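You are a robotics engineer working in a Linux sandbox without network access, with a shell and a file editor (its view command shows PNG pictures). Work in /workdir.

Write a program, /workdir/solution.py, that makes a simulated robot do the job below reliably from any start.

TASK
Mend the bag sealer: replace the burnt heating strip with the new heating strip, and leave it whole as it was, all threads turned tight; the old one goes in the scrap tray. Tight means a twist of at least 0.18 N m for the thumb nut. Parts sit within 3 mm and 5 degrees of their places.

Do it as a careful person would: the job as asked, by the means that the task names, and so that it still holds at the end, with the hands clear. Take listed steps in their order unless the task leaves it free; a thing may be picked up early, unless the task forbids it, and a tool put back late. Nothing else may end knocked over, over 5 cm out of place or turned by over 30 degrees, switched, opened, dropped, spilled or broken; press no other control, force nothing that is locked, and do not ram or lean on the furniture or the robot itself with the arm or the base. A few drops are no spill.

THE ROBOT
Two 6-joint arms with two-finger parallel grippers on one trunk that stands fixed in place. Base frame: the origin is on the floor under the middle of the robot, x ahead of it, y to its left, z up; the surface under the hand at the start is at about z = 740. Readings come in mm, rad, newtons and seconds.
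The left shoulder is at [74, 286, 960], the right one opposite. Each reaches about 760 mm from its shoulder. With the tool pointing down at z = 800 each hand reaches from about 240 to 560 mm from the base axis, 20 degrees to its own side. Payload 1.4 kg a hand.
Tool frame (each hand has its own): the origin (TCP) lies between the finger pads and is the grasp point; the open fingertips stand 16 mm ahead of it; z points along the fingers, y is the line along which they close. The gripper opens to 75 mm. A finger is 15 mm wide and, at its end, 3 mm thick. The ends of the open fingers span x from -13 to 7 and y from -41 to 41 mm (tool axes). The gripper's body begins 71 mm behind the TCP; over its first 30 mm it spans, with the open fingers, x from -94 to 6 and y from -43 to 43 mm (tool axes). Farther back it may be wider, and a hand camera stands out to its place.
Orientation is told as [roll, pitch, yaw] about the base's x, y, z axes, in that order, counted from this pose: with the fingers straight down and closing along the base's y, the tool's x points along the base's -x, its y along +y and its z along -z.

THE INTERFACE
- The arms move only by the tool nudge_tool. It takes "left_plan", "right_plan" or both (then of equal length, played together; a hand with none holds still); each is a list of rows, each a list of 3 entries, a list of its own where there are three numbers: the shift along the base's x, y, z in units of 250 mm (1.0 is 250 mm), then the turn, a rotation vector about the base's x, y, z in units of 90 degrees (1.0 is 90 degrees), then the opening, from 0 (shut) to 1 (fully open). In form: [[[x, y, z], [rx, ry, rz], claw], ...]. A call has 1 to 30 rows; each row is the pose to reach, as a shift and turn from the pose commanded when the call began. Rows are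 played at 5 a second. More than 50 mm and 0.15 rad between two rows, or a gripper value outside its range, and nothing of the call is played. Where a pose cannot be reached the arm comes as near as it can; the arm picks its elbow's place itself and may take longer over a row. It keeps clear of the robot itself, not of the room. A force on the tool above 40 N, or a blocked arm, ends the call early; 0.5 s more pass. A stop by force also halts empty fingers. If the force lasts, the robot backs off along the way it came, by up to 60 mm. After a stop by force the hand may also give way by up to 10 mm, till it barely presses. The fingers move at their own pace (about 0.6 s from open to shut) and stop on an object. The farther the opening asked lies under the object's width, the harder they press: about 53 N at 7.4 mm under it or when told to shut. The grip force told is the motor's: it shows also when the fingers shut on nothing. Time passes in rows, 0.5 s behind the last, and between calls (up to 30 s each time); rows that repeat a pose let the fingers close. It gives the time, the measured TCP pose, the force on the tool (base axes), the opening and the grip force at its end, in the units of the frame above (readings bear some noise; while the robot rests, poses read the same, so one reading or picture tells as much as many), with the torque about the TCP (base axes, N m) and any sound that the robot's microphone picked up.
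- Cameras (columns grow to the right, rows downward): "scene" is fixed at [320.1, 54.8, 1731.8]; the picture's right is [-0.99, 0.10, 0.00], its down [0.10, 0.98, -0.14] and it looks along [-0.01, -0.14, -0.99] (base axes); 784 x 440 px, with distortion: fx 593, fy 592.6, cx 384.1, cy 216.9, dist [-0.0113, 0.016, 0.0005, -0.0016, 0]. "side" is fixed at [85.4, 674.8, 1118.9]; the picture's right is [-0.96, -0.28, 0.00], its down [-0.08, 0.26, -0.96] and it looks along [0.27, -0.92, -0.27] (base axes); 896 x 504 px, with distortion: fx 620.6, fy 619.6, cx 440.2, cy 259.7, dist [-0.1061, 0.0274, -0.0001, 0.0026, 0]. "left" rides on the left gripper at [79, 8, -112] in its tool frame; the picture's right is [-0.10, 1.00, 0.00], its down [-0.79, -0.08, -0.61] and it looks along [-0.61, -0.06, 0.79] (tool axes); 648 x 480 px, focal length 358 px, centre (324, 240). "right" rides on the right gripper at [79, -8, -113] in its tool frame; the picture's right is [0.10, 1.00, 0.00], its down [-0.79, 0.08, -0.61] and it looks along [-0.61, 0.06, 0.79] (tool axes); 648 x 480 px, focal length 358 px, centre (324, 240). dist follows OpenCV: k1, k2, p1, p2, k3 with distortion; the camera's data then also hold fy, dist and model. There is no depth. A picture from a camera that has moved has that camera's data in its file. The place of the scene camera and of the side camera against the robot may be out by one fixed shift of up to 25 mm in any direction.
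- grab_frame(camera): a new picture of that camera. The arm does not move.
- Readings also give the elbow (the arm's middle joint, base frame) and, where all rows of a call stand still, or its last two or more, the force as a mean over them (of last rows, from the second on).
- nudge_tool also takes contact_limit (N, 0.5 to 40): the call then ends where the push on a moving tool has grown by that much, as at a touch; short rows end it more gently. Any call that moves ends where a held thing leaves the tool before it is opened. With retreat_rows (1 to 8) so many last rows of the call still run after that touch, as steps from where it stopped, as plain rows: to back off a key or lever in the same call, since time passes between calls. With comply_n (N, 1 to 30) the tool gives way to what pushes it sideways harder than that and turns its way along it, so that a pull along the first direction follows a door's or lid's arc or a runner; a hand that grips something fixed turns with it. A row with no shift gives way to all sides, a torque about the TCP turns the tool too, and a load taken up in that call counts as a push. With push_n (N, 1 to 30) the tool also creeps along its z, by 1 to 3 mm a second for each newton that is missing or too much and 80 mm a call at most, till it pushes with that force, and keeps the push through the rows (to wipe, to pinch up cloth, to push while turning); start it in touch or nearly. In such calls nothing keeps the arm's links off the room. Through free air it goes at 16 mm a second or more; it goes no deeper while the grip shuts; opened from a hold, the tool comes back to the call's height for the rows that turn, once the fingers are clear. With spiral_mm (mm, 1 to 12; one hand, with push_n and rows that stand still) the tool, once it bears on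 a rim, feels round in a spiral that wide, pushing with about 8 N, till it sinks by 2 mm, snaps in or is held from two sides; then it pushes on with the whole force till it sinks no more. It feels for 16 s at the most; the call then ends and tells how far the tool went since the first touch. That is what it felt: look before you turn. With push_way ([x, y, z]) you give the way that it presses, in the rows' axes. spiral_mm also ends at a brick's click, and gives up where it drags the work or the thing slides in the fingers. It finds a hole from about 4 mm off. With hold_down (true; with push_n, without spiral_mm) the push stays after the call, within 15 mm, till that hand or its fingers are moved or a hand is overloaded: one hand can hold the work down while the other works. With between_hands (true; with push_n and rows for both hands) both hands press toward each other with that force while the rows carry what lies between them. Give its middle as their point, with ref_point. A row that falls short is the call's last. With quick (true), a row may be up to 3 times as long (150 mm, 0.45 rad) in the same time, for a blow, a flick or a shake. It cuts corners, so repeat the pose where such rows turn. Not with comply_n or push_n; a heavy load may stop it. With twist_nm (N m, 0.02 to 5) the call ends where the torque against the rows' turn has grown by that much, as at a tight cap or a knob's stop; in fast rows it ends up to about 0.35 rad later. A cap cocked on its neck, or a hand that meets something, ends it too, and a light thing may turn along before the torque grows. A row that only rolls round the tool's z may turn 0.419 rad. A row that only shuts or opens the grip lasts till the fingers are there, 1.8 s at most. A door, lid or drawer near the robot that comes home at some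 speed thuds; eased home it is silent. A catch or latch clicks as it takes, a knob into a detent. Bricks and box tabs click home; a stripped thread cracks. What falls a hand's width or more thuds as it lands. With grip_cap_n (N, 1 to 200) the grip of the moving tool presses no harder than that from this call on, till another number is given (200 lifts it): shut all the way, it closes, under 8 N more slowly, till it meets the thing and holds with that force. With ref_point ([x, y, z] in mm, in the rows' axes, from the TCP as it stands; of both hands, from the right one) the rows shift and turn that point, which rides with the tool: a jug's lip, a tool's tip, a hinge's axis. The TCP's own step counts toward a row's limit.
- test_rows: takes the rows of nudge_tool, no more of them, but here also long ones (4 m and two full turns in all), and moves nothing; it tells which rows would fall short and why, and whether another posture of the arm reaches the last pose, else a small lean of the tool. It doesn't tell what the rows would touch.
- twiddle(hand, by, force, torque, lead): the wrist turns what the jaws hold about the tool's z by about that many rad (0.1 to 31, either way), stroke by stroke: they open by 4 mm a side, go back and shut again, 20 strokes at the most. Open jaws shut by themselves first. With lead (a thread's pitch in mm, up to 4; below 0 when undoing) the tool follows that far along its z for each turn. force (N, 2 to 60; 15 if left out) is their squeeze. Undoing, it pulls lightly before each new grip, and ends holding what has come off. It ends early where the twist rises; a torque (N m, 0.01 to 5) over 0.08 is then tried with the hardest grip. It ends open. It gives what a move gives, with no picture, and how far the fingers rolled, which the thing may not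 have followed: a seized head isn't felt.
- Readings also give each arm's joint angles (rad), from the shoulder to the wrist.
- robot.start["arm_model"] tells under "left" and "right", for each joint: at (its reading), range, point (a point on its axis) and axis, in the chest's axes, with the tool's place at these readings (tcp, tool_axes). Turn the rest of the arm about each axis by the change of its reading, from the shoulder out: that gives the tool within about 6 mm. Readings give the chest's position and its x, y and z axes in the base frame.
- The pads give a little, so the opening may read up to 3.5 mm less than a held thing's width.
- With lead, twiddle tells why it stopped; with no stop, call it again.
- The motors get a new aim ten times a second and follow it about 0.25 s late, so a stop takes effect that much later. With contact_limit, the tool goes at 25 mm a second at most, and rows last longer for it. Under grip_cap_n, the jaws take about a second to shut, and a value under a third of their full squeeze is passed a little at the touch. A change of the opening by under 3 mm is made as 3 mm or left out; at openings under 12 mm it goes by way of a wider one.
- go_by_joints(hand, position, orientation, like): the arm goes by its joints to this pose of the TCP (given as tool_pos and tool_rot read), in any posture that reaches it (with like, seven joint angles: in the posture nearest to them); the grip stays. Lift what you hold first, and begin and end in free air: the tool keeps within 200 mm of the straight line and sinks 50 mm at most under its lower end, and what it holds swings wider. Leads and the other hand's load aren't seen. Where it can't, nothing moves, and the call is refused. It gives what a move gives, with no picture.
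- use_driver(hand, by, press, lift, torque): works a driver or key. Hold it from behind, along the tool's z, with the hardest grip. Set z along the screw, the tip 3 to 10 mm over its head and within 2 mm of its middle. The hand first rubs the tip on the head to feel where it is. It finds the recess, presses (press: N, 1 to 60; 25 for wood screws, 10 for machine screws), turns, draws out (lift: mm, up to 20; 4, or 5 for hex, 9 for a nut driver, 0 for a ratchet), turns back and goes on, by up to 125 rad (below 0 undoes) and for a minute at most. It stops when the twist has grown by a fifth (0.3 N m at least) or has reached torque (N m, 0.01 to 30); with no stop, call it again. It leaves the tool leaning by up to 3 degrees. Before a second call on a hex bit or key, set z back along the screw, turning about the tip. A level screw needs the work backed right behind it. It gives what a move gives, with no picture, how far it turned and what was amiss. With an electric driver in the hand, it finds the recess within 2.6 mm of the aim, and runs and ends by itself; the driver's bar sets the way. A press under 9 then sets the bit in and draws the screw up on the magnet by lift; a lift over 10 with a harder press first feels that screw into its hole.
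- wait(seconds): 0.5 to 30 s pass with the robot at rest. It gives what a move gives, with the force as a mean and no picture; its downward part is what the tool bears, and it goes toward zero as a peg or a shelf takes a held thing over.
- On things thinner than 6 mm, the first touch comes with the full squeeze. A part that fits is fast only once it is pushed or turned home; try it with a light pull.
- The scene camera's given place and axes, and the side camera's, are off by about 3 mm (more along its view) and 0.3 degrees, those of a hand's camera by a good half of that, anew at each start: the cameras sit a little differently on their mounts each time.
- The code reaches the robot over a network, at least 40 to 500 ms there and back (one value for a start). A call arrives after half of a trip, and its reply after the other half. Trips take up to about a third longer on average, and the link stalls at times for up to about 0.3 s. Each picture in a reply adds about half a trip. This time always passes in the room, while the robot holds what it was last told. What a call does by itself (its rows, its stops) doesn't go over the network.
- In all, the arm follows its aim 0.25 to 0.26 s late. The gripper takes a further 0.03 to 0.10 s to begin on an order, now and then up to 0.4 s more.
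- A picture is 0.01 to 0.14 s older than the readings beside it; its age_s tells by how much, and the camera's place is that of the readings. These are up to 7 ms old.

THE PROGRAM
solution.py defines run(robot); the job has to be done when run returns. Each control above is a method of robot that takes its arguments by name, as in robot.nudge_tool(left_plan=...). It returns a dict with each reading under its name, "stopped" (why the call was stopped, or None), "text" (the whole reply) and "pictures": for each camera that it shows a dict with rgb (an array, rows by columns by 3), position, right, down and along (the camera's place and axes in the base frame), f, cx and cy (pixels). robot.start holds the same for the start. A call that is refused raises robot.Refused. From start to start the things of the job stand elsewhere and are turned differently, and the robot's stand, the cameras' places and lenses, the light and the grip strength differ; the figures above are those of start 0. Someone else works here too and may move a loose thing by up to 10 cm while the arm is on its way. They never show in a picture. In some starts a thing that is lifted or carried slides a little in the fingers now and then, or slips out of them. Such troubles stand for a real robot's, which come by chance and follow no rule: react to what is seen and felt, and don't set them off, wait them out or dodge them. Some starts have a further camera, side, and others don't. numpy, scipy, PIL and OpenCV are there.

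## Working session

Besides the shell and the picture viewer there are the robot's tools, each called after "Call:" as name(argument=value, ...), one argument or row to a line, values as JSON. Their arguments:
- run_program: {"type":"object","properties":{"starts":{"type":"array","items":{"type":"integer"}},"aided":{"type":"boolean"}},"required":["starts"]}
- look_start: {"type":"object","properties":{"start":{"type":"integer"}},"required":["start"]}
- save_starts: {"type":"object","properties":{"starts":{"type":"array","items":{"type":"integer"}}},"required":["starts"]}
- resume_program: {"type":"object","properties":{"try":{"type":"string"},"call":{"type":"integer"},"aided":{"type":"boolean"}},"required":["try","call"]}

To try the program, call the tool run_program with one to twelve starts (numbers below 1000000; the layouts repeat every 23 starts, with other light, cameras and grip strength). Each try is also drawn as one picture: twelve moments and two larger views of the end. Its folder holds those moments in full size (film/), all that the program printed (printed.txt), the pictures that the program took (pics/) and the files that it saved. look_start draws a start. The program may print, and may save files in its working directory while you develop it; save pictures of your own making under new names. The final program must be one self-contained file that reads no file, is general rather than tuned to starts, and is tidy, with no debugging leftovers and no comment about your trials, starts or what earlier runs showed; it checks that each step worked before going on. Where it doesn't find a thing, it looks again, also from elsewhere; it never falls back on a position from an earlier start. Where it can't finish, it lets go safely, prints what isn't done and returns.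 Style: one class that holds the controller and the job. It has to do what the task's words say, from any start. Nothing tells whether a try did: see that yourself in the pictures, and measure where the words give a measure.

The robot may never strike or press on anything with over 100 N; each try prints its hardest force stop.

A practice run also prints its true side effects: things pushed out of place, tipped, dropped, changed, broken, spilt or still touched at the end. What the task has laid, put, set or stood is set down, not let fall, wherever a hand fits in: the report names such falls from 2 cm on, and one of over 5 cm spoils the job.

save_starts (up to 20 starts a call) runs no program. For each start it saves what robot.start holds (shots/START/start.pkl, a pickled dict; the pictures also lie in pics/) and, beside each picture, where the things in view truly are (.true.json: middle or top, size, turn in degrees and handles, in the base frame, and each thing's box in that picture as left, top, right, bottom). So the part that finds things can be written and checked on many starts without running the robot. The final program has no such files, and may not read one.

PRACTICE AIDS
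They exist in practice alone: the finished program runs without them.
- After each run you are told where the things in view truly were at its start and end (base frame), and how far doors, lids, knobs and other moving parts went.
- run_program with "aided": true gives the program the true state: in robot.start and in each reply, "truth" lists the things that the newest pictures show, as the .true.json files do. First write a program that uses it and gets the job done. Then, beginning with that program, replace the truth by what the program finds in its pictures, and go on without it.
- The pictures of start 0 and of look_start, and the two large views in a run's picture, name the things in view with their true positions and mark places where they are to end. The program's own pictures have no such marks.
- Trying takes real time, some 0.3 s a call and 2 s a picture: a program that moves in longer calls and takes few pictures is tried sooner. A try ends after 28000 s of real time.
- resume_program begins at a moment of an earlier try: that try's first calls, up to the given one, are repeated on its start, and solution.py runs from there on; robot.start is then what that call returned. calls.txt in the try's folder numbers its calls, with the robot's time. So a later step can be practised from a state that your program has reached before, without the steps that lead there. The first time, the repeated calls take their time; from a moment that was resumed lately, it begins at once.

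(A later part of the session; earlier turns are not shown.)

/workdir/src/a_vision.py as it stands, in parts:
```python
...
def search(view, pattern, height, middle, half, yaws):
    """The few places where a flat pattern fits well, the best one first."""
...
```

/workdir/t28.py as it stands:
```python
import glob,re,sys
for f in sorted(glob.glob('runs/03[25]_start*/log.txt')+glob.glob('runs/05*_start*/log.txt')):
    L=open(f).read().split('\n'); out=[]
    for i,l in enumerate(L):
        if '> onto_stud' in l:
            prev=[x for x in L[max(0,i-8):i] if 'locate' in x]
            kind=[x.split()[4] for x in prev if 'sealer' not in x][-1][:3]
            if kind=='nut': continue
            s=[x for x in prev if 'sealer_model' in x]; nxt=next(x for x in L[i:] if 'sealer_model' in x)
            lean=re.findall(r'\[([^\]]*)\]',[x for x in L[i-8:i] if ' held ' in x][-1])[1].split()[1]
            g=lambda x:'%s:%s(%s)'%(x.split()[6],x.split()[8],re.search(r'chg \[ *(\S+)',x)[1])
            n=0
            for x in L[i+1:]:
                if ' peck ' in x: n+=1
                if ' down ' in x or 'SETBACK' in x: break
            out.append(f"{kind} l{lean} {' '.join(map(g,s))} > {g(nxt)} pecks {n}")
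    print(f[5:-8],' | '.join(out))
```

```bash
cd /workdir; ls runs/052_start52 | head -20; cat res.sh; cat src/z_dev.py | head -160
```

```text
calls.txt
ck119.pkl
ck125.pkl
ck133.pkl
ck141.pkl
ck148.pkl
ck156.pkl
ck167.pkl
ck174.pkl
ck194.pkl
ck20.pkl
ck203.pkl
ck223.pkl
ck230.pkl
ck239.pkl
ck287.pkl
ck294.pkl
ck315.pkl
ck360.pkl
ck67.pkl
#!/bin/bash
# res.sh "'015_start4/ck149', ..." 'python body using m'   -> builds solution.py for resume_program
cd /workdir
{ echo "_RESUME = [$1]"; echo "def _TODO(m):"; echo "$2" | sed 's/^/    /'; } > /tmp/extra.py
./build.sh /tmp/extra.py


# ================= DEV ONLY =================
import pickle as _pk, time as _tm, functools as _ft, os as _os, traceback as _tb
_log = open('log.txt', 'w'); _n = [0]; _M = [None]
np.set_printoptions(suppress=True, linewidth=200)
def L(*a):
    m = _M[0]
    print('%6.1f #%d' % (m.state['time'] if m else 0, _n[0]), *[np.round(x, 2) if isinstance(x, (np.ndarray, float, np.floating)) else x for x in a], file=_log, flush=True)
def pp(T): return '%s %s' % (T[:3, 3].round(1), (Rotation.from_matrix(T[:3, :3]).as_euler('xyz') / DEG).round(1))
def tw(T): return (twist(T) / (1, 1, 1, DEG, DEG, DEG)).round(2)
class _Rb:
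    def __init__(s, r): s._r = r; s.start = r.start; s.Refused = r.Refused; s.truth = s.truth0 = None
    def __getattr__(s, k):
        f = getattr(s._r, k)
        def g(**kw):
            _n[0] += 1; o = f(**kw)
            if o.get('truth'): s.truth = o['truth']
            if o.get('truth') and kw.get('camera') == 'scene': s.truth0 = o['truth']
            if 'time' in o and k != 'grab_frame':
                h = 'left' if 'left_plan' in kw or kw.get('hand') == 'left' else 'right'
                ex = [l[:200] for l in o['text'].split('\n') if not l.startswith(('left_', 'right_', 'chest', 'time', 'left joints', 'right joints'))]
                rows = kw.get(h + '_plan', [[[0] * 3, [0] * 3, 0]])
                print('%6.1f #%d   %s %s n%d d%s r%s %s -> %s F%s M%s w%.1f %.0fN %s' % (o['time'], _n[0], k[:5], h[0], len(rows), (np.array(rows[-1][0]) * 250).round(1), (np.array(rows[-1][1]) * 90).round(1),
                      {a: b for a, b in kw.items() if 'plan' not in a} or '', o[h + '_tool_pos'], o[h + '_force'], o[h + '_moment'], o[h + '_grip_width'], o[h + '_finger_force'], ex or ''), file=_log, flush=True)
            return o
        return g
_locate = locate; _k = [0]
def locate(view, model, guess, spread, about=(0, 0, 0), span=0, swing=0):
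    f = _locate(view, model, guess, spread, about, span, swing); _k[0] += 1
    e = lay_out(view, model, f.pose); o, sh = find_edges(view, e, 2); f.pixels = e.pixels; f.shown = e.free & ~covered(view.blind, e.pixels[None])[0]; f.good = (sh > 4) & (abs(o) < 0.9)
    f.change = twist(frame(np.negative(about)) @ inv(guess) @ f.pose @ frame(about))
    L('  locate', _k[0], model.__qualname__.split('.')[0], 'span', span, 'share', f.share, 'vis', f.visible, 'chg', f.change / (1, 1, 1, DEG, DEG, DEG), 'sd', np.sqrt(np.diag(f.doubt)) / (1, 1, 1, DEG, DEG, DEG))
    im = np.clip(view.rgb[..., ::-1] * 1.1, 0, 255).astype('u1'); im[view.blind > 0, 2] = np.maximum(im[view.blind > 0, 2], 70)
    for p, g, s in zip(f.pixels, f.good, f.shown):
        if s: cv2.circle(im, (int(p[0] * 16), int(p[1] * 16)), 8, (0, 255, 0) if g else (0, 0, 255), -1, cv2.LINE_AA, 4)
    cv2.imwrite('fit%03d.jpg' % _k[0], im)
    return f
def _wrap(name):
    f = getattr(Mender, name)
    @_ft.wraps(f)
    def g(self, *a, **kw):
        if not name.startswith('see'): L('>', name, *[x for x in a if isinstance(x, str)])
        t = _tm.process_time()
        try: r = f(self, *a, **kw)
        except Setback as e:
            if not hasattr(e, 'seen'): L('!! SETBACK', name, e); e.seen = 1
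            raise
        if name == 'see_sealer' and 0: L('   belief', self.belief[:12] / DEG, self.belief[12:] / (1, 1, DEG), 'resid', tw(inv(self.sealer()) @ r))
        if name == 'examine': L('   EXAMINED', a[0], self.parts[a[0]].half, self.parts[a[0]].depth, 'upright' * (self.parts[a[0]] is PARTS[a[0]]), pp(self.lying[a[0]]))
        if name == 'way_to_roll': L('   roll', r and (r.take.hand, pp(r.take.pose @ r.take.grip), pp(r.pose)), 'cpu', _tm.process_time() - t)
        if name == 'way_to_pass': L('   pass', r and (r.take.hand, pp(r.take.pose @ r.take.grip), pp(r.pose), [pp(x) for x in r.tools.values()]), 'cpu', _tm.process_time() - t)
        if name == 'see_held': L('   held', pp(self.held.pose))
        if name == 'plan_turning': L('   plan', r.hand, 'lean', np.arccos(-r.grip[2, 2]) / DEG, r.low / DEG, r.high / DEG)
        if name == 'way_to_park': L('   spot', r[0].hand, pp(r[1]), 'cpu', _tm.process_time() - t)
        if name == 'find_things': L('   shift', tw(self.correction), 'mount', self.mount['left'], self.mount['right'], {k: pp(v) for k, v in self.lying.items()})
        if name == 'find_things' and self.stray: L('   STRAY', self.stray, self.parts[self.stray].half, pp(self.lying[self.stray]), 'truth', [(t.get('name'), t.get('centre'), t.get('yaw'), t.get('tilt')) for t in (self.robot.truth0 or []) if any(w in t.get('name', '') for w in ('strip', 'nut'))])
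        if name in _CK:
            self._t = self.state['time']; self._att = {k: [a is v for a in ATTITUDES[k]].index(True) for k, v in self.parts.items()}; _pk.dump({k: v for k, v in vars(self).items() if k not in ('robot', 'state', 'parts')}, open('ck%d.pkl' % _n[0], 'wb')); L('CHECKPOINT', name, _n[0])
        return r
    setattr(Mender, name, g)
_CK = ('survey', 'unscrew', 'put', 'install', 'screw_on', 'lift', 'start_nut', 'regroup', 'recover')
for _x in _CK + ('see_sealer', 'see_held', 'plan_turning', 'way_to_park', 'approach', 'park', 'fetch', 'regroup', 'takes_twist', 'onto_stud', 'check_seat', 'find_things', 'set_aside', 'examine', 'way_to_roll', 'way_to_pass', 'pass_over'):
    if hasattr(Mender, _x): _wrap(_x)
import sys as _sys
_held_off = Mender.held_off
def _held_off2(self, goal):
    r = _held_off(self, goal); fr = _sys._getframe(1)
    src = _SRC[fr.f_lineno - 1] if _SRC else ''
    tag = 'above' if 'aside @ goal' in src else 'peck' if 'catch - 1' in src else 'down' if 'off = ' in src else 'astray' if 'astray' in src else fr.f_code.co_name
    L('   ' + tag, fr.f_locals.get('attempt', ''), r[0], r[1] / DEG); return r
Mender.held_off = _held_off2
try: _SRC = open(_held_off.__code__.co_filename).read().split('\n')
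except Exception: _SRC = None
_is_seated = Mender.is_seated
def _is_seated2(self, seat, pose):
    holes = box((-STUD_X, STUD_X), (0,), (0,)); L('   seated', *(at(inv(seat) @ pose, holes) - holes)); return _is_seated(self, seat, pose)
Mender.is_seated = _is_seated2
_DROP = dict(p=0.0, left=None, seen=None, n=0, most=3, rng=None, rows=(3, 36), only=None)
_play = Mender.play
def _play2(self, hand, poses, openings=None, touching=False, **options):
    D = _DROP
    if D['p'] and self.held and self.held.hand == hand and not touching:
        if D['rng'] is None: D['rng'] = np.random.default_rng(int(abs(np.sum(self.robot.start['left_tool_pos']) * 10 + np.sum(self.robot.start['right_force']) * 1000)) + D.get('seed', 0))
        if D['seen'] is not self.held:
            D['seen'] = self.held
            ok = D['n'] < D['most'] and not D.get('just') and D['rng'].random() < D['p'] and (not D['only'] or self.held.name in D['only'])
            D['left'] = int(D['rng'].integers(*D['rows'])) if ok else None; D['just'] = False
        if D['left'] is not None:
            if D['left'] < len(poses) - 1:
                k = D['left']; D['left'] = None; D['n'] += 1; D['just'] = True
                w = self.state[hand + '_grip_width']; poses = poses[:k + 2]
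                L('DROP', self.held.name, 'row', k, pp(poses[k] @ self.held.pose))
                _play(self, hand, poses, [0] * k + [w + 7] * (len(poses) - k), touching, **options)
                self.go(hand, raised(self.aim(hand), 0), touching=True)
                self.last[self.held.name] = self.tool(hand) @ self.held.pose; self.stray, self.held = self.held.name, None; self.lying.pop(self.stray, None)
                raise Setback('DROPPED the ' + self.stray)
            D['left'] = max(0, D['left'] - len(poses))
    return _play(self, hand, poses, openings, touching, **options)
Mender.play = _play2
_RESUME = None; _TODO = None
def run(robot):
    r = _Rb(robot)
    if _RESUME:
        import glob
        def dist(f):
            d = _pk.load(open(f, 'rb'))
            return sum(np.linalg.norm(d['sent'][h][:3, 3] - robot.start[h + '_tool_pos']) for h in SIDE) + (abs(d['_t'] - robot.start['time']) * 10 if '_t' in d else 0)
        f = min([f for pat in _RESUME for f in glob.glob('/workdir/runs/' + pat + '.pkl')], key=dist); print('resume', f[14:], round(dist(f), 1))
        m = Mender.__new__(Mender); m.__dict__.update(_pk.load(open(f, 'rb'))); m.robot, m.state = r, robot.start; [m.__dict__.setdefault(k, v) for k, v in dict(last={}, searched=[], correction=frame(m.__dict__.get('shift', (0, 0, 0))), anchor=m.sealer()).items()]; m.parts = {k: ATTITUDES[k][m.__dict__.get('_att', {}).get(k, 0)] for k in PARTS}; _n[0] = int(f.split('ck')[-1][:-4])
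    else: m = Mender(r)
    _M[0] = m
    try: (_TODO or Mender.run)(m)
    except Exception as e:
        _tb.print_exc(file=_log); _log.flush(); print('EXC', repr(e)[:300])
    print('cpu %.0f' % _tm.process_time())
def _after_slip(m, name=None, most=9):
    m.sent = {h: m.reading(h) for h in SIDE}
    name = name or m.stray or (m.held and m.held.name) or next(n for n in NUTS if n in m.fitted)
    if m.held: m.last[name] = m.tool(m.held.hand) @ m.held.pose
    m.held = None; m.stray = name; m.lying.pop(name, None); m.fitted.pop(name, None); m.tries = 1; trouble = True
    for _ in range(most):
        try:
            if trouble: m.regroup()
            if not m.stray: break
            m.recover(); trouble, m.tries = None, 0
            if not m.stray: break
        except Setback as e:
            trouble = e; m.tries += 1; print('Setback', e)
            if m.tries > 2: break
    print('stray' if m.stray else 'recovered', name)

def _topple(m, name, att):
    """turn an upright loose part over on purpose"""
    m.sent = {h: m.reading(h) for h in SIDE}
    orig = PARTS[name]; PARTS[name] = ATTITUDES[name][att]; m.parts[name] = orig; m.stray = name
    way = m.way_to_pass(name)
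    m.grasp(name, way.take.hand, m.approach(name, way.take)); m.lift(); m.pass_over(way); m.set_aside()
    PARTS[name] = orig; m.last[name] = m.lying[name]; m.go_home()

def _topple_nut(m, name, att):
    m.sent = {h: m.reading(h) for h in SIDE}; m.stray = name
    for k in range(att):
        if k: facing = -m.examine(name)
        else: facing = None; m.parts[name] = ATTITUDES[name][2]
        way = m.way_to_roll(name, facing)
        m.grasp(name, way.take.hand, m.approach(name, way.take)); m.lift(); m.put(way.pose); m.lying[name] = way.spot
    m.last[name] = m.lying[name]; m.go_home()
def _series(m, cases):
    for name, att in cases:
        L('=== CASE', name, att)
        try: (_topple_nut if name in NUTS else _topple)(m, name, att)
        except Setback as e: print('toppling failed', e)
        L('=== TOPPLED'); t = m.state['time']; _after_slip(m, name, 6); print(name, att, 'took', round(m.state['time'] - t))
        if m.stray: break
```

View /workdir/runs/052_start118/film.png

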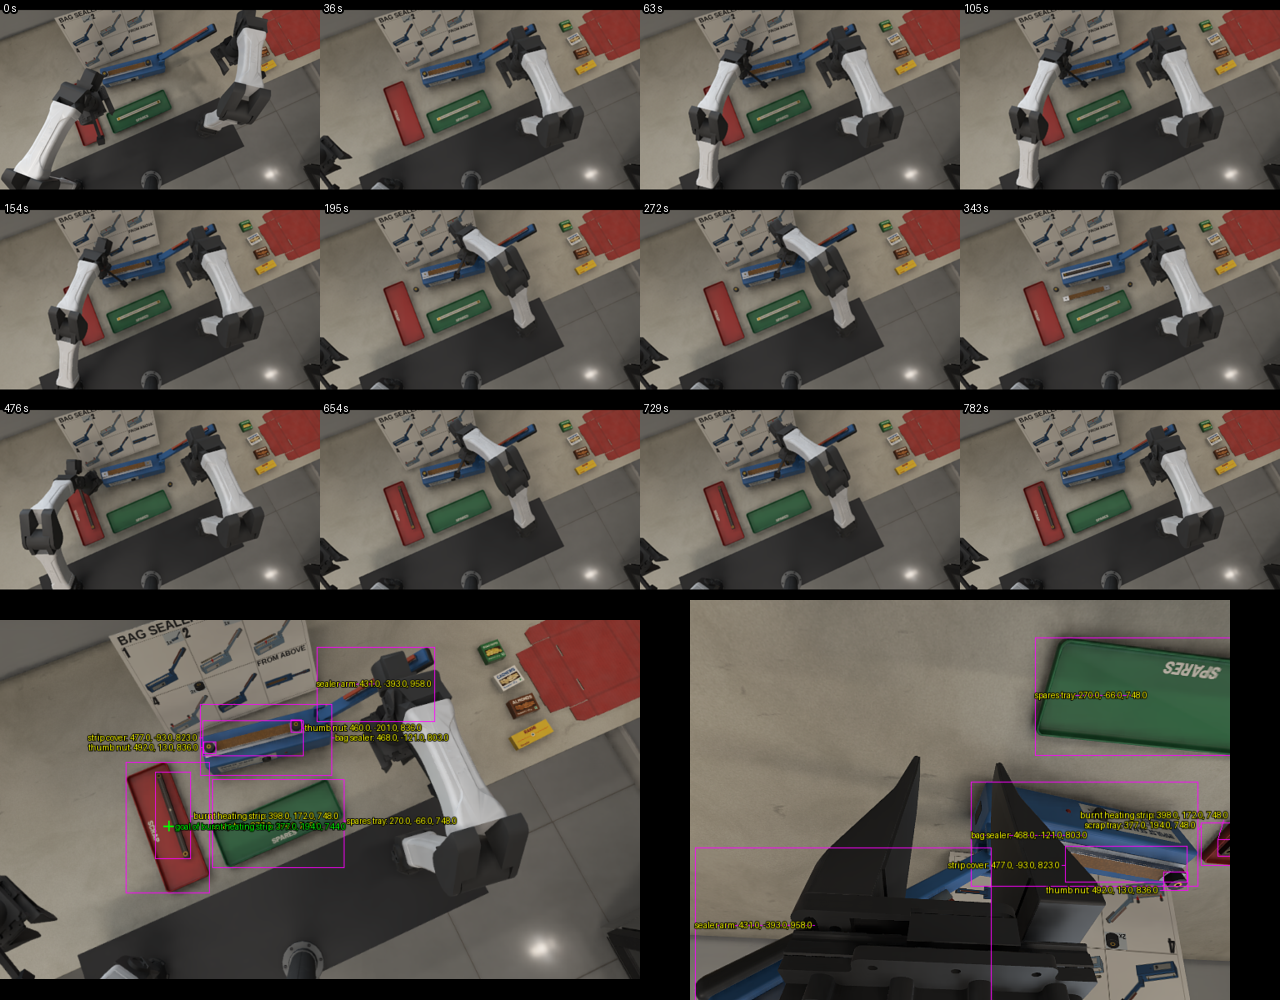

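```bash
cd /workdir && cat > t29.py <<'EOF'
import re,glob,sys,numpy as np
rows=[]
for f in sorted(sum([glob.glob(f'runs/{r}_start*/log.txt') for r in sys.argv[1:]],[])):
    L=open(f).read().split('\n'); cur=None
    for l in L:
        if '> screw_on' in l: cur=dict(name=l.split()[-1],idle=[],steps=[],tw=False,n=0)
        if cur is None: continue
        if '> takes_twist' in l: cur['tw']=True; cur['steps']=[]; cur['n']+=1
        m=re.search(r'nudge (\w) .*M\[([^\]]*)\] w([\d.]+) (\d+)N(.*)',l)
        if m:
            mz=float(m.group(2).split(',')[2]); w=float(m.group(3))
            if 'twist_nm' in l: cur['idle'].append(mz); cur['tw']=False
            elif cur['tw'] and w<28: cur['steps'].append(mz)
            if 'crack' in l: print('CRACK',f,l)
        if 'CHECKPOINT screw_on' in l:
            fr=np.median(cur['idle'][:-1]); pk=max(cur['steps'])
            rows.append(pk-fr)
            print(f[5:-8],cur['name'],'strokes',len(cur['idle']),'fr %.2f'%fr,'peak %.2f'%pk,'net %.2f'%(pk-fr),'n',cur['n'],np.round(cur['steps'][-7:],2)); cur=None
print(len(rows),np.min(rows),np.median(rows),np.max(rows))
EOF
python3 t29.py 052; python3 t29.py 050 051 | tail -1; grep -il "crack\|thud" runs/05[012]*/log.txt
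```

```text
052_start118 front strokes 16 fr 0.01 peak 0.39 net 0.38 n 1 [ 0.    0.11  0.14  0.22  0.39 -0.07]
052_start118 rear strokes 22 fr 0.01 peak 0.36 net 0.35 n 1 [ 0.18  0.15  0.19  0.25  0.27  0.36 -0.03]
052_start52 front strokes 17 fr 0.01 peak 0.41 net 0.40 n 1 [0.13 0.14 0.24 0.26 0.28 0.41 0.  ]
052_start52 rear strokes 17 fr 0.02 peak 0.37 net 0.35 n 1 [0.1  0.11 0.13 0.16 0.37 0.03]
052_start53 front strokes 16 fr 0.01 peak 0.52 net 0.51 n 1 [0.18 0.26 0.22 0.29 0.31 0.52 0.03]
052_start53 rear strokes 22 fr 0.01 peak 0.39 net 0.38 n 1 [ 0.34  0.34  0.25  0.18  0.28  0.39 -0.01]
052_start54 front strokes 16 fr 0.02 peak 0.39 net 0.37 n 1 [ 0.14  0.17  0.19  0.39 -0.08]
052_start54 rear strokes 17 fr 0.01 peak 0.36 net 0.35 n 1 [0.2  0.22 0.23 0.34 0.36 0.07]
052_start56 front strokes 16 fr 0.02 peak 0.39 net 0.37 n 1 [0.2  0.31 0.3  0.28 0.25 0.39 0.  ]
052_start56 rear strokes 17 fr 0.02 peak 0.40 net 0.38 n 1 [ 0.2   0.25  0.27  0.3   0.35  0.4  -0.03]
052_start57 front strokes 16 fr 0.01 peak 0.38 net 0.37 n 1 [ 0.09  0.2   0.23  0.23  0.23  0.38 -0.06]
052_start57 rear strokes 16 fr 0.02 peak 0.38 net 0.36 n 1 [0.25 0.22 0.22 0.27 0.33 0.38 0.01]
052_start58 front strokes 16 fr 0.02 peak 0.39 net 0.37 n 1 [ 0.15  0.22  0.25  0.24  0.31  0.39 -0.03]
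052_start58 rear strokes 16 fr 0.01 peak 0.49 net 0.48 n 1 [0.26 0.25 0.27 0.3  0.31 0.49 0.  ]
052_start59 front strokes 16 fr 0.03 peak 0.37 net 0.34 n 1 [0.17 0.18 0.3  0.3  0.36 0.37 0.13]
052_start59 rear strokes 17 fr 0.02 peak 0.47 net 0.45 n 1 [0.1  0.17 0.2  0.24 0.23 0.47 0.08]
052_start60 front strokes 25 fr 0.02 peak 0.37 net 0.35 n 2 [0.17 0.15 0.26 0.31 0.37 0.02]
052_start60 rear strokes 16 fr 0.01 peak 0.35 net 0.34 n 1 [0.12 0.19 0.2  0.28 0.27 0.35 0.02]
052_start61 front strokes 16 fr 0.03 peak 0.39 net 0.36 n 1 [0.2  0.18 0.27 0.33 0.31 0.39 0.06]
052_start61 rear strokes 22 fr 0.01 peak 0.39 net 0.38 n 1 [0.17 0.26 0.26 0.22 0.32 0.39 0.01]
052_start62 front strokes 16 fr 0.01 peak 0.43 net 0.42 n 1 [0.16 0.25 0.23 0.3  0.34 0.43 0.01]
052_start62 rear strokes 16 fr 0.02 peak 0.37 net 0.35 n 1 [0.06 0.16 0.21 0.19 0.27 0.37 0.01]
052_start67 front strokes 16 fr 0.02 peak 0.47 net 0.45 n 1 [0.17 0.2  0.21 0.3  0.34 0.47 0.08]
052_start67 rear strokes 22 fr 0.01 peak 0.37 net 0.36 n 1 [0.2  0.19 0.29 0.29 0.37 0.02]
24 0.33999999999999997 0.37 0.51
46 0.32999999999999996 0.37 0.51
```

```bash
cd /workdir && python3 t28.py 052 2>&1 | tail -30; awk 'length>140{print FILENAME": "FNR": "length}' src/a_vision.py src/b_arm.py src/c_job.py src/d_run.py; awk 'length>120' src/a_vision.py src/b_arm.py src/c_job.py src/d_run.py | wc -l
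```

```text
050_start85 new l-0.3 8:0.91(-1.44) > 8:0.92(-0.49) pecks 1 | cov l-0.6 8:0.93(1.62) > 8:0.92(-0.93) pecks 1
050_start86 new l-0.1 8:0.93(-0.46) > 8:0.93(0.27) pecks 1 | cov l-0.5 8:0.93(-0.31) > 8:0.93(-0.91) pecks 1 | cov l0.4 8:0.92(1.43) 8:0.93(0.51) > 8:0.91(-1.4) pecks 3
050_start87 new l0.9 8:0.93(-0.67) > 8:0.93(-0.1) pecks 1 | cov l0.3 8:0.92(-4.19) > 8:0.93(0.48) pecks 1
050_start88 new l0.1 8:0.93(-1.42) > 8:0.93(-0.44) pecks 1 | cov l-0.5 8:0.88(-0.54) > 8:0.92(-0.21) pecks 1
050_start89 new l0.1 8:0.93(0.57) > 8:0.93(-0.9) pecks 1 | cov l-0.3 8:0.93(0.81) > 8:0.92(-0.44) pecks 1
050_start90 new l0.4 8:0.93(-0.2) > 8:0.93(0.21) pecks 1 | cov l0.1 8:0.92(-1.41) > 8:0.92(-0.32) pecks 2
051_start100 
051_start102 new l-0.1 8:0.94(-1.77) > 8:0.93(-0.38) pecks 2 | cov l0.7 8:0.89(-1.24) > 8:0.92(0.09) pecks 1 | cov l-0.7 8:0.92(-0.07) > 8:0.9(-0.1) pecks 3 | cov l0.5 8:0.93(-0.02) 8:0.92(0.63) > 8:0.84(-0.86) pecks 3
051_start107 new l0.4 8:0.94(-1.06) > 8:0.93(-0.03) pecks 3 | cov l-0.6 8:0.88(-0.56) > 8:0.92(-0.17) pecks 1
051_start91 new l-0.4 8:0.93(-1.) > 8:0.93(0.2) pecks 7 | cov l-0.1 8:0.93(-1.4) > 8:0.92(0.14) pecks 1
051_start92 new l-0.1 8:0.93(-0.96) > 8:0.91(-0.11) pecks 2 | cov l-0.7 8:0.73(-0.34) > 8:0.92(0.4) pecks 1
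051_start93 new l0. 8:0.94(-0.83) > 8:0.92(0.16) pecks 1 | cov l-0.3 8:0.93(0.39) > 8:0.92(-0.8) pecks 1 | cov l0.6 8:0.93(0.84) 8:0.91(0.03) > 8:0.92(-1.03) pecks 1
051_start94 new l-0.1 8:0.92(-2.04) > 8:0.93(1.) pecks 1 | cov l-0. 8:0.92(-1.14) > 8:0.92(-0.31) pecks 1
051_start95 new l-0.1 8:0.94(-1.72) > 8:0.92(-0.77) pecks 2 | cov l-0.1 8:0.92(-1.14) > 8:0.92(0.23) pecks 3
051_start96 new l0.3 8:0.92(0.04) > 8:0.93(0.46) pecks 3 | cov l-0.7 8:0.92(-0.41) > 8:0.92(0.51) pecks 1 | cov l0.7 8:0.93(0.54) 8:0.92(0.29) > 8:0.92(-0.77) pecks 2
051_start97 new l0.1 8:0.92(-0.32) > 8:0.9(-0.13) pecks 1 | cov l-2.6 8:0.9(0.41) > 8:0.75(-0.58) pecks 4 | cov l0.6 8:0.9(0.16) > 8:0.9(-0.9) pecks 1
051_start98 new l0.2 8:0.88(-0.81) > 8:0.92(-0.02) pecks 2 | cov l-0.3 8:0.92(-0.8) > 8:0.92(-0.39) pecks 2 | cov l0.4 8:0.92(-1.85) > 8:0.92(0.03) pecks 1
051_start99 new l-0. 8:0.94(-0.06) > 8:0.93(-0.11) pecks 1 | cov l-1. 8:0.93(0.73) > 8:0.93(0.06) pecks 1
052_start118 new l0.1 8:0.94(-1.37) > 8:0.93(-0.09) pecks 2 | cov l0.5 8:0.92(-0.61) > 8:0.92(-0.19) pecks 1
052_start52 new l-0.3 8:0.92(-0.69) > 8:0.93(-0.06) pecks 1 | cov l0.2 8:0.93(0.1) > 8:0.92(-0.2) pecks 1
052_start53 new l-0.2 8:0.94(-0.27) > 8:0.93(0.32) pecks 1 | cov l-0.4 8:0.92(0.58) > 8:0.92(-0.28) pecks 2
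052_start54 new l0.1 8:0.95(-1.28) > 8:0.93(-0.91) pecks 1 | cov l0.7 8:0.93(-0.63) > 8:0.92(-0.37) pecks 1
052_start56 new l-0.2 8:0.93(-0.67) > 8:0.92(-0.32) pecks 1 | cov l0.7 8:0.92(0.09) > 8:0.92(0.12) pecks 1
052_start57 new l-0.7 8:0.92(0.57) > 8:0.93(-1.59) pecks 2 | cov l-0.5 8:0.93(1.08) > 8:0.92(-0.89) pecks 1
052_start58 new l-0.2 8:0.93(-0.73) > 8:0.93(0.23) pecks 2 | cov l-3.4 8:0.93(-0.86) > 8:0.93(-0.05) pecks 1
052_start59 new l0.1 8:0.93(0.73) > 8:0.92(-1.27) pecks 5 | cov l-0.6 8:0.92(-1.) > 8:0.92(-0.22) pecks 5
052_start60 new l0. 8:0.93(-0.33) > 8:0.93(-0.24) pecks 2 | cov l-0.3 8:0.92(-0.57) > 8:0.92(0.19) pecks 1
052_start61 new l0.4 8:0.93(-1.22) > 8:0.93(-0.31) pecks 2 | cov l-0.3 8:0.93(-0.74) > 8:0.92(-0.29) pecks 1
052_start62 new l-0.1 8:0.94(-1.25) > 8:0.91(-0.17) pecks 2 | cov l1.1 8:0.92(0.32) > 8:0.93(-0.83) pecks 1
052_start67 new l0.1 8:0.93(1.43) > 8:0.93(-0.57) pecks 3 | cov l0.6 8:0.92(-1.08) > 8:0.92(-0.05) pecks 1
src/b_arm.py: 53: 146
src/c_job.py: 565: 142
src/c_job.py: 575: 153
src/c_job.py: 609: 156
src/c_job.py: 640: 157
src/c_job.py: 1017: 144
48
```

```bash
cd /workdir && cp -r src src_bak8 && cat ed.py && awk 'length>120{print FILENAME":"FNR": "$0}' src/a_vision.py src/b_arm.py src/c_job.py src/d_run.py; python3 -m pyflakes --version; python3 -m black --version
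```

```text
"""tiny edit helpers (dev only)"""
class F:
    def __init__(s,p): s.p='/workdir/src/'+p; s.s=open(s.p).read()
    def rep(s,a,b):
        assert a in s.s,a
        s.s=s.s.replace(a,b); return s
    def cut(s,a,b,new):
        i=s.s.index(a); j=s.s.index(b,i) if b else len(s.s)
        s.s=s.s[:i]+new+s.s[j:]; return s
    def save(s): open(s.p,'w').write(s.s)
src/a_vision.py:106:         dist=picture.get("dist"), blind=np.pad(np.zeros(np.subtract(rgb.shape[:2], 12), np.uint8), 6, constant_values=1))
src/a_vision.py:196:             there, shown = (cv2.matchTemplate(image, inside / inside.sum(), cv2.TM_CCORR) for image in (maps[name] * seen, seen))
src/a_vision.py:250:                       line((a - 1, b, z), (1 - a, b, z), colour), line((-a, b - 0.7, z), (-a, 0.7 - b, z), colour, 1.3)])
src/a_vision.py:310:         rims = [line((-150 if side < 0 else 120, 36.5 * side, -8), (120 if side < 0 else -150, 36.5 * side, -8), BLUE, 5, 6)
src/a_vision.py:370:         fall = contrast(-sum(sample(slope, pixels) * edges.normal[:, k, None] for k, slope in enumerate(slopes)), edges.colours)
src/b_arm.py:53:     ease = min(503 - stretch, 200 * min(2.7 - knee, 1.46 - abs(pitch - upper - knee - 0.24), np.arccos(abs(z @ across)) - 0.15, 1.97 - abs(roll)))
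src/b_arm.py:75:     links = [wrist, wrist - 45 * axes[4], crook - 25 * axes[4]] + [crook + (elbow - crook) * k for k in (0, 0.25, 0.5, 0.75)]
src/c_job.py:16:         hole=np.array([0 if is_round else -STUD_X, 0, -depth / 2]), balls=np.array([(x, 0, -depth / 2, radius) for x in xs]),
src/c_job.py:22:     ways = [(lean, 0) for lean in (0, 10, -10, 20, 30)] + [(0, side * tilt) for tilt in (10, 15, 20, 24, 28) for side in (1, -1)]
src/c_job.py:36:         ways.append(part(thing.title, slab(material, *half, 10, thing.pattern.cell), contour_model(corners - depth / 2 * UP, colour),
src/c_job.py:75: TRAY_WALLS = [((-160, y - 2, -4), (160, y + 2, 12)) for y in (-53, 53)] + [((x - 2, -55, -4), (x + 2, 55, 12)) for x in (-158, 158)]
src/c_job.py:112:         return frame(self.state[f"{hand}_tool_pos"], Rotation.from_euler("xyz", self.state[f"{hand}_tool_rot"]).as_matrix() @ DOWN)
src/c_job.py:133:         return raised(self.sealer() @ self.parts[name].seat, self.fitted[name]) if name in self.fitted else self.lying[name]
src/c_job.py:234:             return min(22, *(there + 0.6 * np.linalg.norm(step_to(end, pose) * (1, 1, 0, 60, 60, 60)) for end, there in ends))
src/c_job.py:236:         up, over, ends = self.aloft(hand, start), self.aloft(hand, goal), [(end, room(end) - 2) for end in (start, goal)]
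src/c_job.py:238:         hubs = [hand_pose((x, y, 930), yaw) for x, y in ((310, 150 * SIDE[hand]), (300, 300 * SIDE[hand]), (330, 0), self.belief[12:14])
src/c_job.py:239:                 for yaw in (-0.5 * SIDE[hand], yaw_of(goal) + np.pi, yaw_of(start) + np.pi)] + [inward @ up, inward @ over]
src/c_job.py:294:         found = locate(view, finger_model(self.state[f"{hand}_grip_width"]), np.eye(4), (2, 2, 2, 0.01, 0.01, 0.01), span=4)
src/c_job.py:304:         """Find the sealer in a hand's view and learn the arm's offsets from it. Returns its pose as that view has it."""
src/c_job.py:395:             view.blind |= shade(view, [ball[:3] + box(*[(-ball[3], ball[3])] * 3) for ball in arm_balls(hand, self.tool(hand), 75)])
src/c_job.py:412:         for place in search(view, PATTERNS["sealer"], TABLE + RAIL, (450, -100), (200, 280), np.arange(0, 360, 4) * DEG):
src/c_job.py:446:         return sloped((*pose[:2, 3], (tops - slope * xs).max()), yaw_of(pose), np.arctan(slope)) @ frame(thing.depth * UP)
src/c_job.py:466:                     found = locate(open_view, thing.model, guess, (5, 5, 0.5, 0.1, 0.1, 2), span=6, swing=0 if thing.round else 2)
src/c_job.py:470:                         candidates.append((share + 0.3 * (thing is PARTS[name]) - 0.12 * np.log(10 + distance), thing, found.pose))
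src/c_job.py:490:         """Find the sealer, and by it the scene camera's place. Where it is new, close looks tell how the arms are off."""
src/c_job.py:512:         if self.stray in NUTS and np.linalg.norm((inv(self.sealer() @ self.parts[self.stray].seat) @ self.lying[self.stray])[:3, 3]) < 9:
src/c_job.py:534:         return room if room < 0 else min(room, self.room(hand, raised(pose @ grip, self.hover(name, pose)), opening, blocks))
src/c_job.py:537:         """Of the equal turns of a part at that pose, a roomy one in which the hand can hold it with that grip, or None."""
src/c_job.py:555:                 way = next((way for way in (self.way_to_hold(hand, name, pose, grip) for pose in poses) if way is not None), None)
src/c_job.py:564:         bare = np.any([(maps["table"] + maps["green"] > 0.5) & seen for _, maps, seen in tops], axis=0) & (places[..., 0] < 565)
src/c_job.py:565:         clear = cv2.distanceTransform(cv2.morphologyEx(bare.astype(np.uint8), cv2.MORPH_CLOSE, np.ones((3, 3), np.uint8)), cv2.DIST_L2, 3) * 5
src/c_job.py:574:         barred = [(self.sealer(), (-460, -300, -RAIL), (-150, 50, 0)), (self.lying["scrap"], (-160, -55, -4), (160, 55, 12))] + [
src/c_job.py:575:             (pose, self.parts[other].hull[0] - 10, self.parts[other].hull[-1] + 10) for other, pose in taken.items() if other in PARTS and other != name]
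src/c_job.py:576:         free = np.minimum(gap(balls, self.blocks([name])[1:] + barred + BODY), sample(clear, cells).min(1) - thing.half[1])
src/c_job.py:583:         start, held = raised(take.pose @ take.grip, self.hover(name, take.pose)), SimpleNamespace(name=name, pose=inv(take.grip))
src/c_job.py:599:                         and any(within_reach(spot, hold) for hold in then or [take]) and self.can_carry(name, take, way)):
src/c_job.py:609:                      for x, y, yaw in ((0, 0, 0), (0, 20, 0), (0, -20, 0), (0, 0, 10), (0, 0, -10), (20, 20, 0), (20, -20, 0), (-20, 20, 0), (-20, -20, 0))]
src/c_job.py:636:                     return all(self.room(hand, raised(flat(seat[:3, 3], yaw) @ grip, height), 37, blocks) > 6 for height in heights)
src/c_job.py:640:                 low, high = (ahead + side * 5 * DEG * next(k for k in range(17) if k == 16 or not fits(ahead + side * (k + 1) * 5 * DEG, (2, 10 + 5 * side)))
src/c_job.py:642:                 score = min(high - low, 2.4) - 0.1 * rank - 0.05 * np.hypot(*(seat[:2, 3] - (60, 300 * SIDE[hand]))) / 100
src/c_job.py:656:         widest = thing.opening if is_tilted(pose @ grip) else 32 if pose[2, 3] > TABLE + RAIL and name not in NUTS else 75
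src/c_job.py:657:         rooms = {wide: self.room_at_part(hand, name, pose, grip, wide) for wide in thing.opening + np.array([12, 6, 0]) if wide <= widest}
src/c_job.py:799:             for spot, yaw in product(spots[::len(spots) // 60 + 1], np.arange(0, 360, 45) * DEG) if -36 < (lean + angle) / DEG < 46 else ():
src/c_job.py:801:                 if self.room(take.hand, pose @ take.grip, thing.opening, blocks) > 18 and self.can_carry(name, take, pose):
src/c_job.py:1017:                    + [self.over(goal, height, (0.5 - 2.5 * k) * DEG, (2 - k) * DEG * np.sin(3 * np.pi * k)) for k in np.linspace(0, 1, 19)[1:]],
src/c_job.py:1034:         found = max((locate(view, thing.model, seat @ hinged(thing.hole, tilt, 0), (1, 1, 1, 0.5, 2, 3), thing.hole, 2, 4)
src/d_run.py:9:         return "old" in self.lying and np.all(abs(at(inv(self.lying["scrap"]) @ self.lying["old"], PARTS["old"].hull)[:, :2]) < (162, 57))
src/d_run.py:26:         return steps + [(f"screw the {name} nut on", partial(self.screw_on, name)) for name in NUTS if name not in self.tight]
python3.13: No module named pyflakes
python3.13: No module named black
```

```bash
cd /workdir && cat fakeall.sh && cat fake.py | head -80 && bash fakeall.sh > /tmp/fake_before.txt 2>&1; tail -30 /tmp/fake_before.txt | cut -c1-250
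```

```text
for i in "0 1 2 3 4 5 6 7 8 9 10" "11 12 13 14 15 16 17 18 19 20 21 22"; do python fake.py $i > /tmp/f_${i%% *}.txt 2>&1 & done; wait; cat /tmp/f_0.txt /tmp/f_11.txt | grep -v "is mended" | uniq -c | cut -c5-250
"""Dry run of the planning with a kinematic stand-in for the robot (dev only)."""
import sys, pickle, json, glob, time, numpy as np
from types import SimpleNamespace as NS
src=''.join(open('/workdir/src/'+f).read() for f in ('a_vision.py','b_arm.py','c_job.py','d_run.py'))
S=NS(); G={'L':lambda *a:0,'tw':lambda *a:0}; exec(compile(src,'sol','exec'),G); globals().update(G)
def truth(s):
    d={}
    for f in glob.glob(f'/workdir/shots/{s}/**/*.true.json',recursive=True):
        for t in json.load(open(f))['things']:
            if 'centre' in t: d.setdefault(t['name'],t)
    return d
class Fake(Mender):
    def __init__(self,s):
        st=pickle.load(open(f'/workdir/shots/{s}/start.pkl','rb')); self.now={}
        self.state=st
        self.now={h:Mender.reading(self,h) for h in SIDE}
        Mender.__init__(self,NS(start=st,grab_frame=self.grab)); self.T=truth(s); self.notes=[]; self.rows=0
    def reading(self,h): return self.now[h]
    def play(self,hand,poses,openings=None,touching=False,**o):
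        openings=np.broadcast_to(self.opening[hand] if openings is None else openings,len(poses)); self.opening[hand]=float(openings[-1])
        for p in poses:
            if linkage(hand,p)[2]<-8: self.notes.append('LIMIT%.0f'%linkage(hand,p)[2]); break
        lf=self.T.get('bag sealer leaflet',dict(centre=(2000,0),yaw=-90,size=(0,0))); Q=flat((*lf['centre'][:2],740),np.radians(lf['yaw'])); Q=Q@flat((0,0,0),np.pi*(Q[0,1]<0))
        blk=[(Q@frame((0,-lf['size'][1]/2,0),turn([-28*DEG,0,0])),(-210,0,0),(210,20,300))]
        self.leaf=min(getattr(self,'leaf',999),min(gap(arm_balls(hand,p,30),blk) for p in poses[::2]+poses[-1:]))
        self.now[hand]=self.sent[hand]=poses[-1]; self.rows+=len(poses)+3.5
        self.state=dict(self.state); self.state[hand+'_finger_force']=0; self.state[f'{hand}_grip_width']=max(self.opening[hand],self.width)
    width=24
    def grasp(self,name,hand,pose): self.width=2*PARTS[name].half[1]-1; Mender.grasp(self,name,hand,pose); self.width=24; self.notes.append(f'{name}:{hand[0]}{np.degrees(np.arccos(-self.tool(hand)[2,2])):.0f}')
    def check_grip(self): pass
    def shut_on(self,thing,hand): self.set_fingers(hand,0); return True
    def look(self,hand): return Mender.look(self,hand) if sys._getframe(1).f_code.co_name in ('look_over','<listcomp>') else None
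    def see_sealer(self,v,span=8): return self.sealer()
    def see_part(self,v,name,guess): return guess
    def see_held(self,v): return True
    def comes_off(self,name,hand,pose):
        if 'old' in self.fitted: self.hold(name,hand,pose); del self.fitted[name]; return True
    def moment(self,hand): return 1.0*any(self.fitted.get(n)==0 and n not in self.tight for n in NUTS)
    def check_seat(self,*a): pass
    def is_seated(self,*a): return True
    def tray_moved(self,n): return False
    def find_things(self): self.go_home()
    def plan_turning(self,name):
        p=Mender.plan_turning(self,name); 0; return p
    def put(self,pose,tray=None): self.notes.append('->(%.0f,%.0f)'%(*pose[:2,3],)); Mender.put(self,pose)
    def grab(self,camera):
        p=dict(self.robot.start['pictures'][camera]); p['rgb']=np.full_like(p['rgb'],150)
        if camera!='scene':
            T=self.now[camera]@self.camera[camera]; p.update(position=T[:3,3],right=T[:3,0],down=T[:3,1],along=T[:3,2])
        return dict(pictures={camera:p})
    def spot_sealer(self,v): return self.sealer()
    def survey(self):
        self.surveyed=True; T=self.T; [self.play(h,[HOME[h]]) for h in SIDE]; self.look_over(); c=T['strip cover']
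        self.belief[12:]=*c['centre'][:2],np.radians(c['yaw']+180)
        for k,n in (('spares','spares tray'),('scrap','scrap tray')): self.lying[k]=flat((*T[n]['centre'][:2],744),np.radians(T[n]['yaw']))
        n=T['new heating strip']; self.lying['new']=flat((*n['centre'][:2],n['centre'][2]+4.5),np.radians(n['yaw']))
if __name__=='__main__':
    for s in (map(int,sys.argv[1:]) if sys.argv[1:] else range(23)):
        m=Fake(s); t=time.process_time()
        try: m.run(); r='ok'
        except Setback as e: r='SETBACK '+str(e)
        print(s,r,' '.join(m.notes),'t%.0f cpu%.0f leaf%.0f'%(m.rows*.2,time.process_time()-t,m.leaf),flush=True)
  1 0 ok ->(315,10) ->(345,-275) cover:r0 ->(375,-95) old:r0 ->(326,146) new:r0 cover:r0 front:l25 rear:r10 t721 cpu6 leaf100
  1 1 ok ->(480,145) ->(300,-290) cover:r0 ->(390,85) old:l20 ->(383,282) new:r0 cover:r0 front:l15 rear:r0 t708 cpu6 leaf100
  1 2 ok ->(450,145) ->(345,-230) cover:r0 ->(345,-50) old:l10 ->(366,228) new:r0 cover:r0 front:l15 rear:r10 t709 cpu6 leaf97
  1 3 ok ->(435,85) ->(255,-275) cover:r0 ->(285,-350) old:r0 ->(375,-80) old:l0 ->(377,194) new:r0 cover:r0 front:l20 rear:r10 t749 cpu10 leaf102
  1 4 ok ->(390,160) ->(300,-260) cover:r0 ->(345,-20) old:l0 ->(344,268) new:r0 cover:r0 front:l15 rear:r0 t704 cpu7 leaf999
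  1 5 ok ->(375,160) ->(345,-215) cover:r0 ->(345,-35) old:l0 ->(391,277) new:r0 cover:r0 front:l15 rear:r10 t713 cpu7 leaf97
  1 6 ok ->(405,25) ->(375,-65) cover:r0 ->(240,190) old:r0 ->(300,-125) old:l0 ->(438,143) new:r0 cover:r0 front:l25 rear:r0 t735 cpu12 leaf138
  1 7 ok ->(345,25) ->(495,-305) cover:r0 ->(390,-50) old:r0 ->(364,136) new:r0 cover:r0 front:r15 rear:r0 t681 cpu5 leaf23
  1 8 ok ->(435,160) ->(330,-245) cover:r0 ->(405,-230) old:l10 ->(383,276) new:r0 cover:r0 front:l15 rear:r15 t711 cpu11 leaf999
  1 9 ok new:r24 ->(270,-155) ->(405,250) ->(255,-380) cover:r0 ->(375,55) old:r0 ->(326,144) new:r0 cover:r0 front:l15 rear:r10 t739 cpu8 leaf105
  1 10 ok ->(330,-35) ->(300,-365) cover:r0 ->(405,55) old:r0 ->(390,-260) old:r30 ->(396,159) new:r0 cover:r0 front:r15 rear:r15 t712 cpu9 leaf999
  1 11 ok ->(315,55) ->(345,-320) cover:r0 ->(330,-125) old:l10 ->(361,200) new:r0 cover:r0 front:l15 rear:r15 t691 cpu7 leaf107
  1 12 ok ->(360,55) ->(345,-20) cover:r0 ->(525,-110) old:r0 ->(319,157) new:r0 cover:r0 front:l15 rear:r0 t692 cpu10 leaf46
  1 13 ok ->(405,100) ->(390,-260) cover:r0 ->(360,-65) old:l20 ->(385,193) new:r0 cover:r0 front:l15 rear:r15 t699 cpu7 leaf94
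  1 14 ok ->(480,40) ->(345,-275) cover:r0 ->(225,-215) old:r0 ->(420,-5) old:l0 ->(406,271) new:r0 cover:r0 front:l35 rear:r0 t758 cpu9 leaf999
  1 15 ok ->(330,-5) ->(240,-380) cover:r0 ->(420,70) old:r0 ->(348,146) new:r0 cover:r0 front:r15 rear:r10 t707 cpu8 leaf134
  1 16 ok ->(480,70) ->(390,-320) cover:r0 ->(345,-140) old:r0 ->(338,145) new:r0 cover:r0 front:l15 rear:r15 t683 cpu7 leaf78
  1 17 ok ->(315,115) ->(345,-200) cover:r0 ->(300,-260) old:l0 ->(461,255) new:r0 cover:r0 front:l15 rear:r10 t730 cpu11 leaf999
  1 18 ok ->(435,-5) ->(360,-365) cover:r0 ->(345,-185) old:r0 ->(336,150) new:r0 cover:r0 front:r15 rear:r15 t694 cpu7 leaf999
  1 19 ok ->(480,-5) ->(300,-410) cover:r0 ->(360,-200) old:r0 ->(361,126) new:r0 cover:r0 front:r15 rear:r10 t702 cpu6 leaf67
  1 20 ok ->(450,-35) ->(420,-335) cover:r0 ->(240,-155) old:r0 ->(405,25) old:l0 ->(433,180) new:r0 cover:r0 front:r30 rear:r15 t739 cpu8 leaf999
  1 21 ok ->(285,40) ->(390,-275) cover:r0 ->(375,-95) old:r0 ->(347,146) new:r0 cover:r0 front:l15 rear:r10 t703 cpu6 leaf71
  1 22 ok ->(330,70) ->(345,-275) cover:r0 ->(330,145) old:r0 ->(375,-95) old:l0 ->(338,276) new:r0 cover:r0 front:l15 rear:r10 t746 cpu9 leaf82
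```

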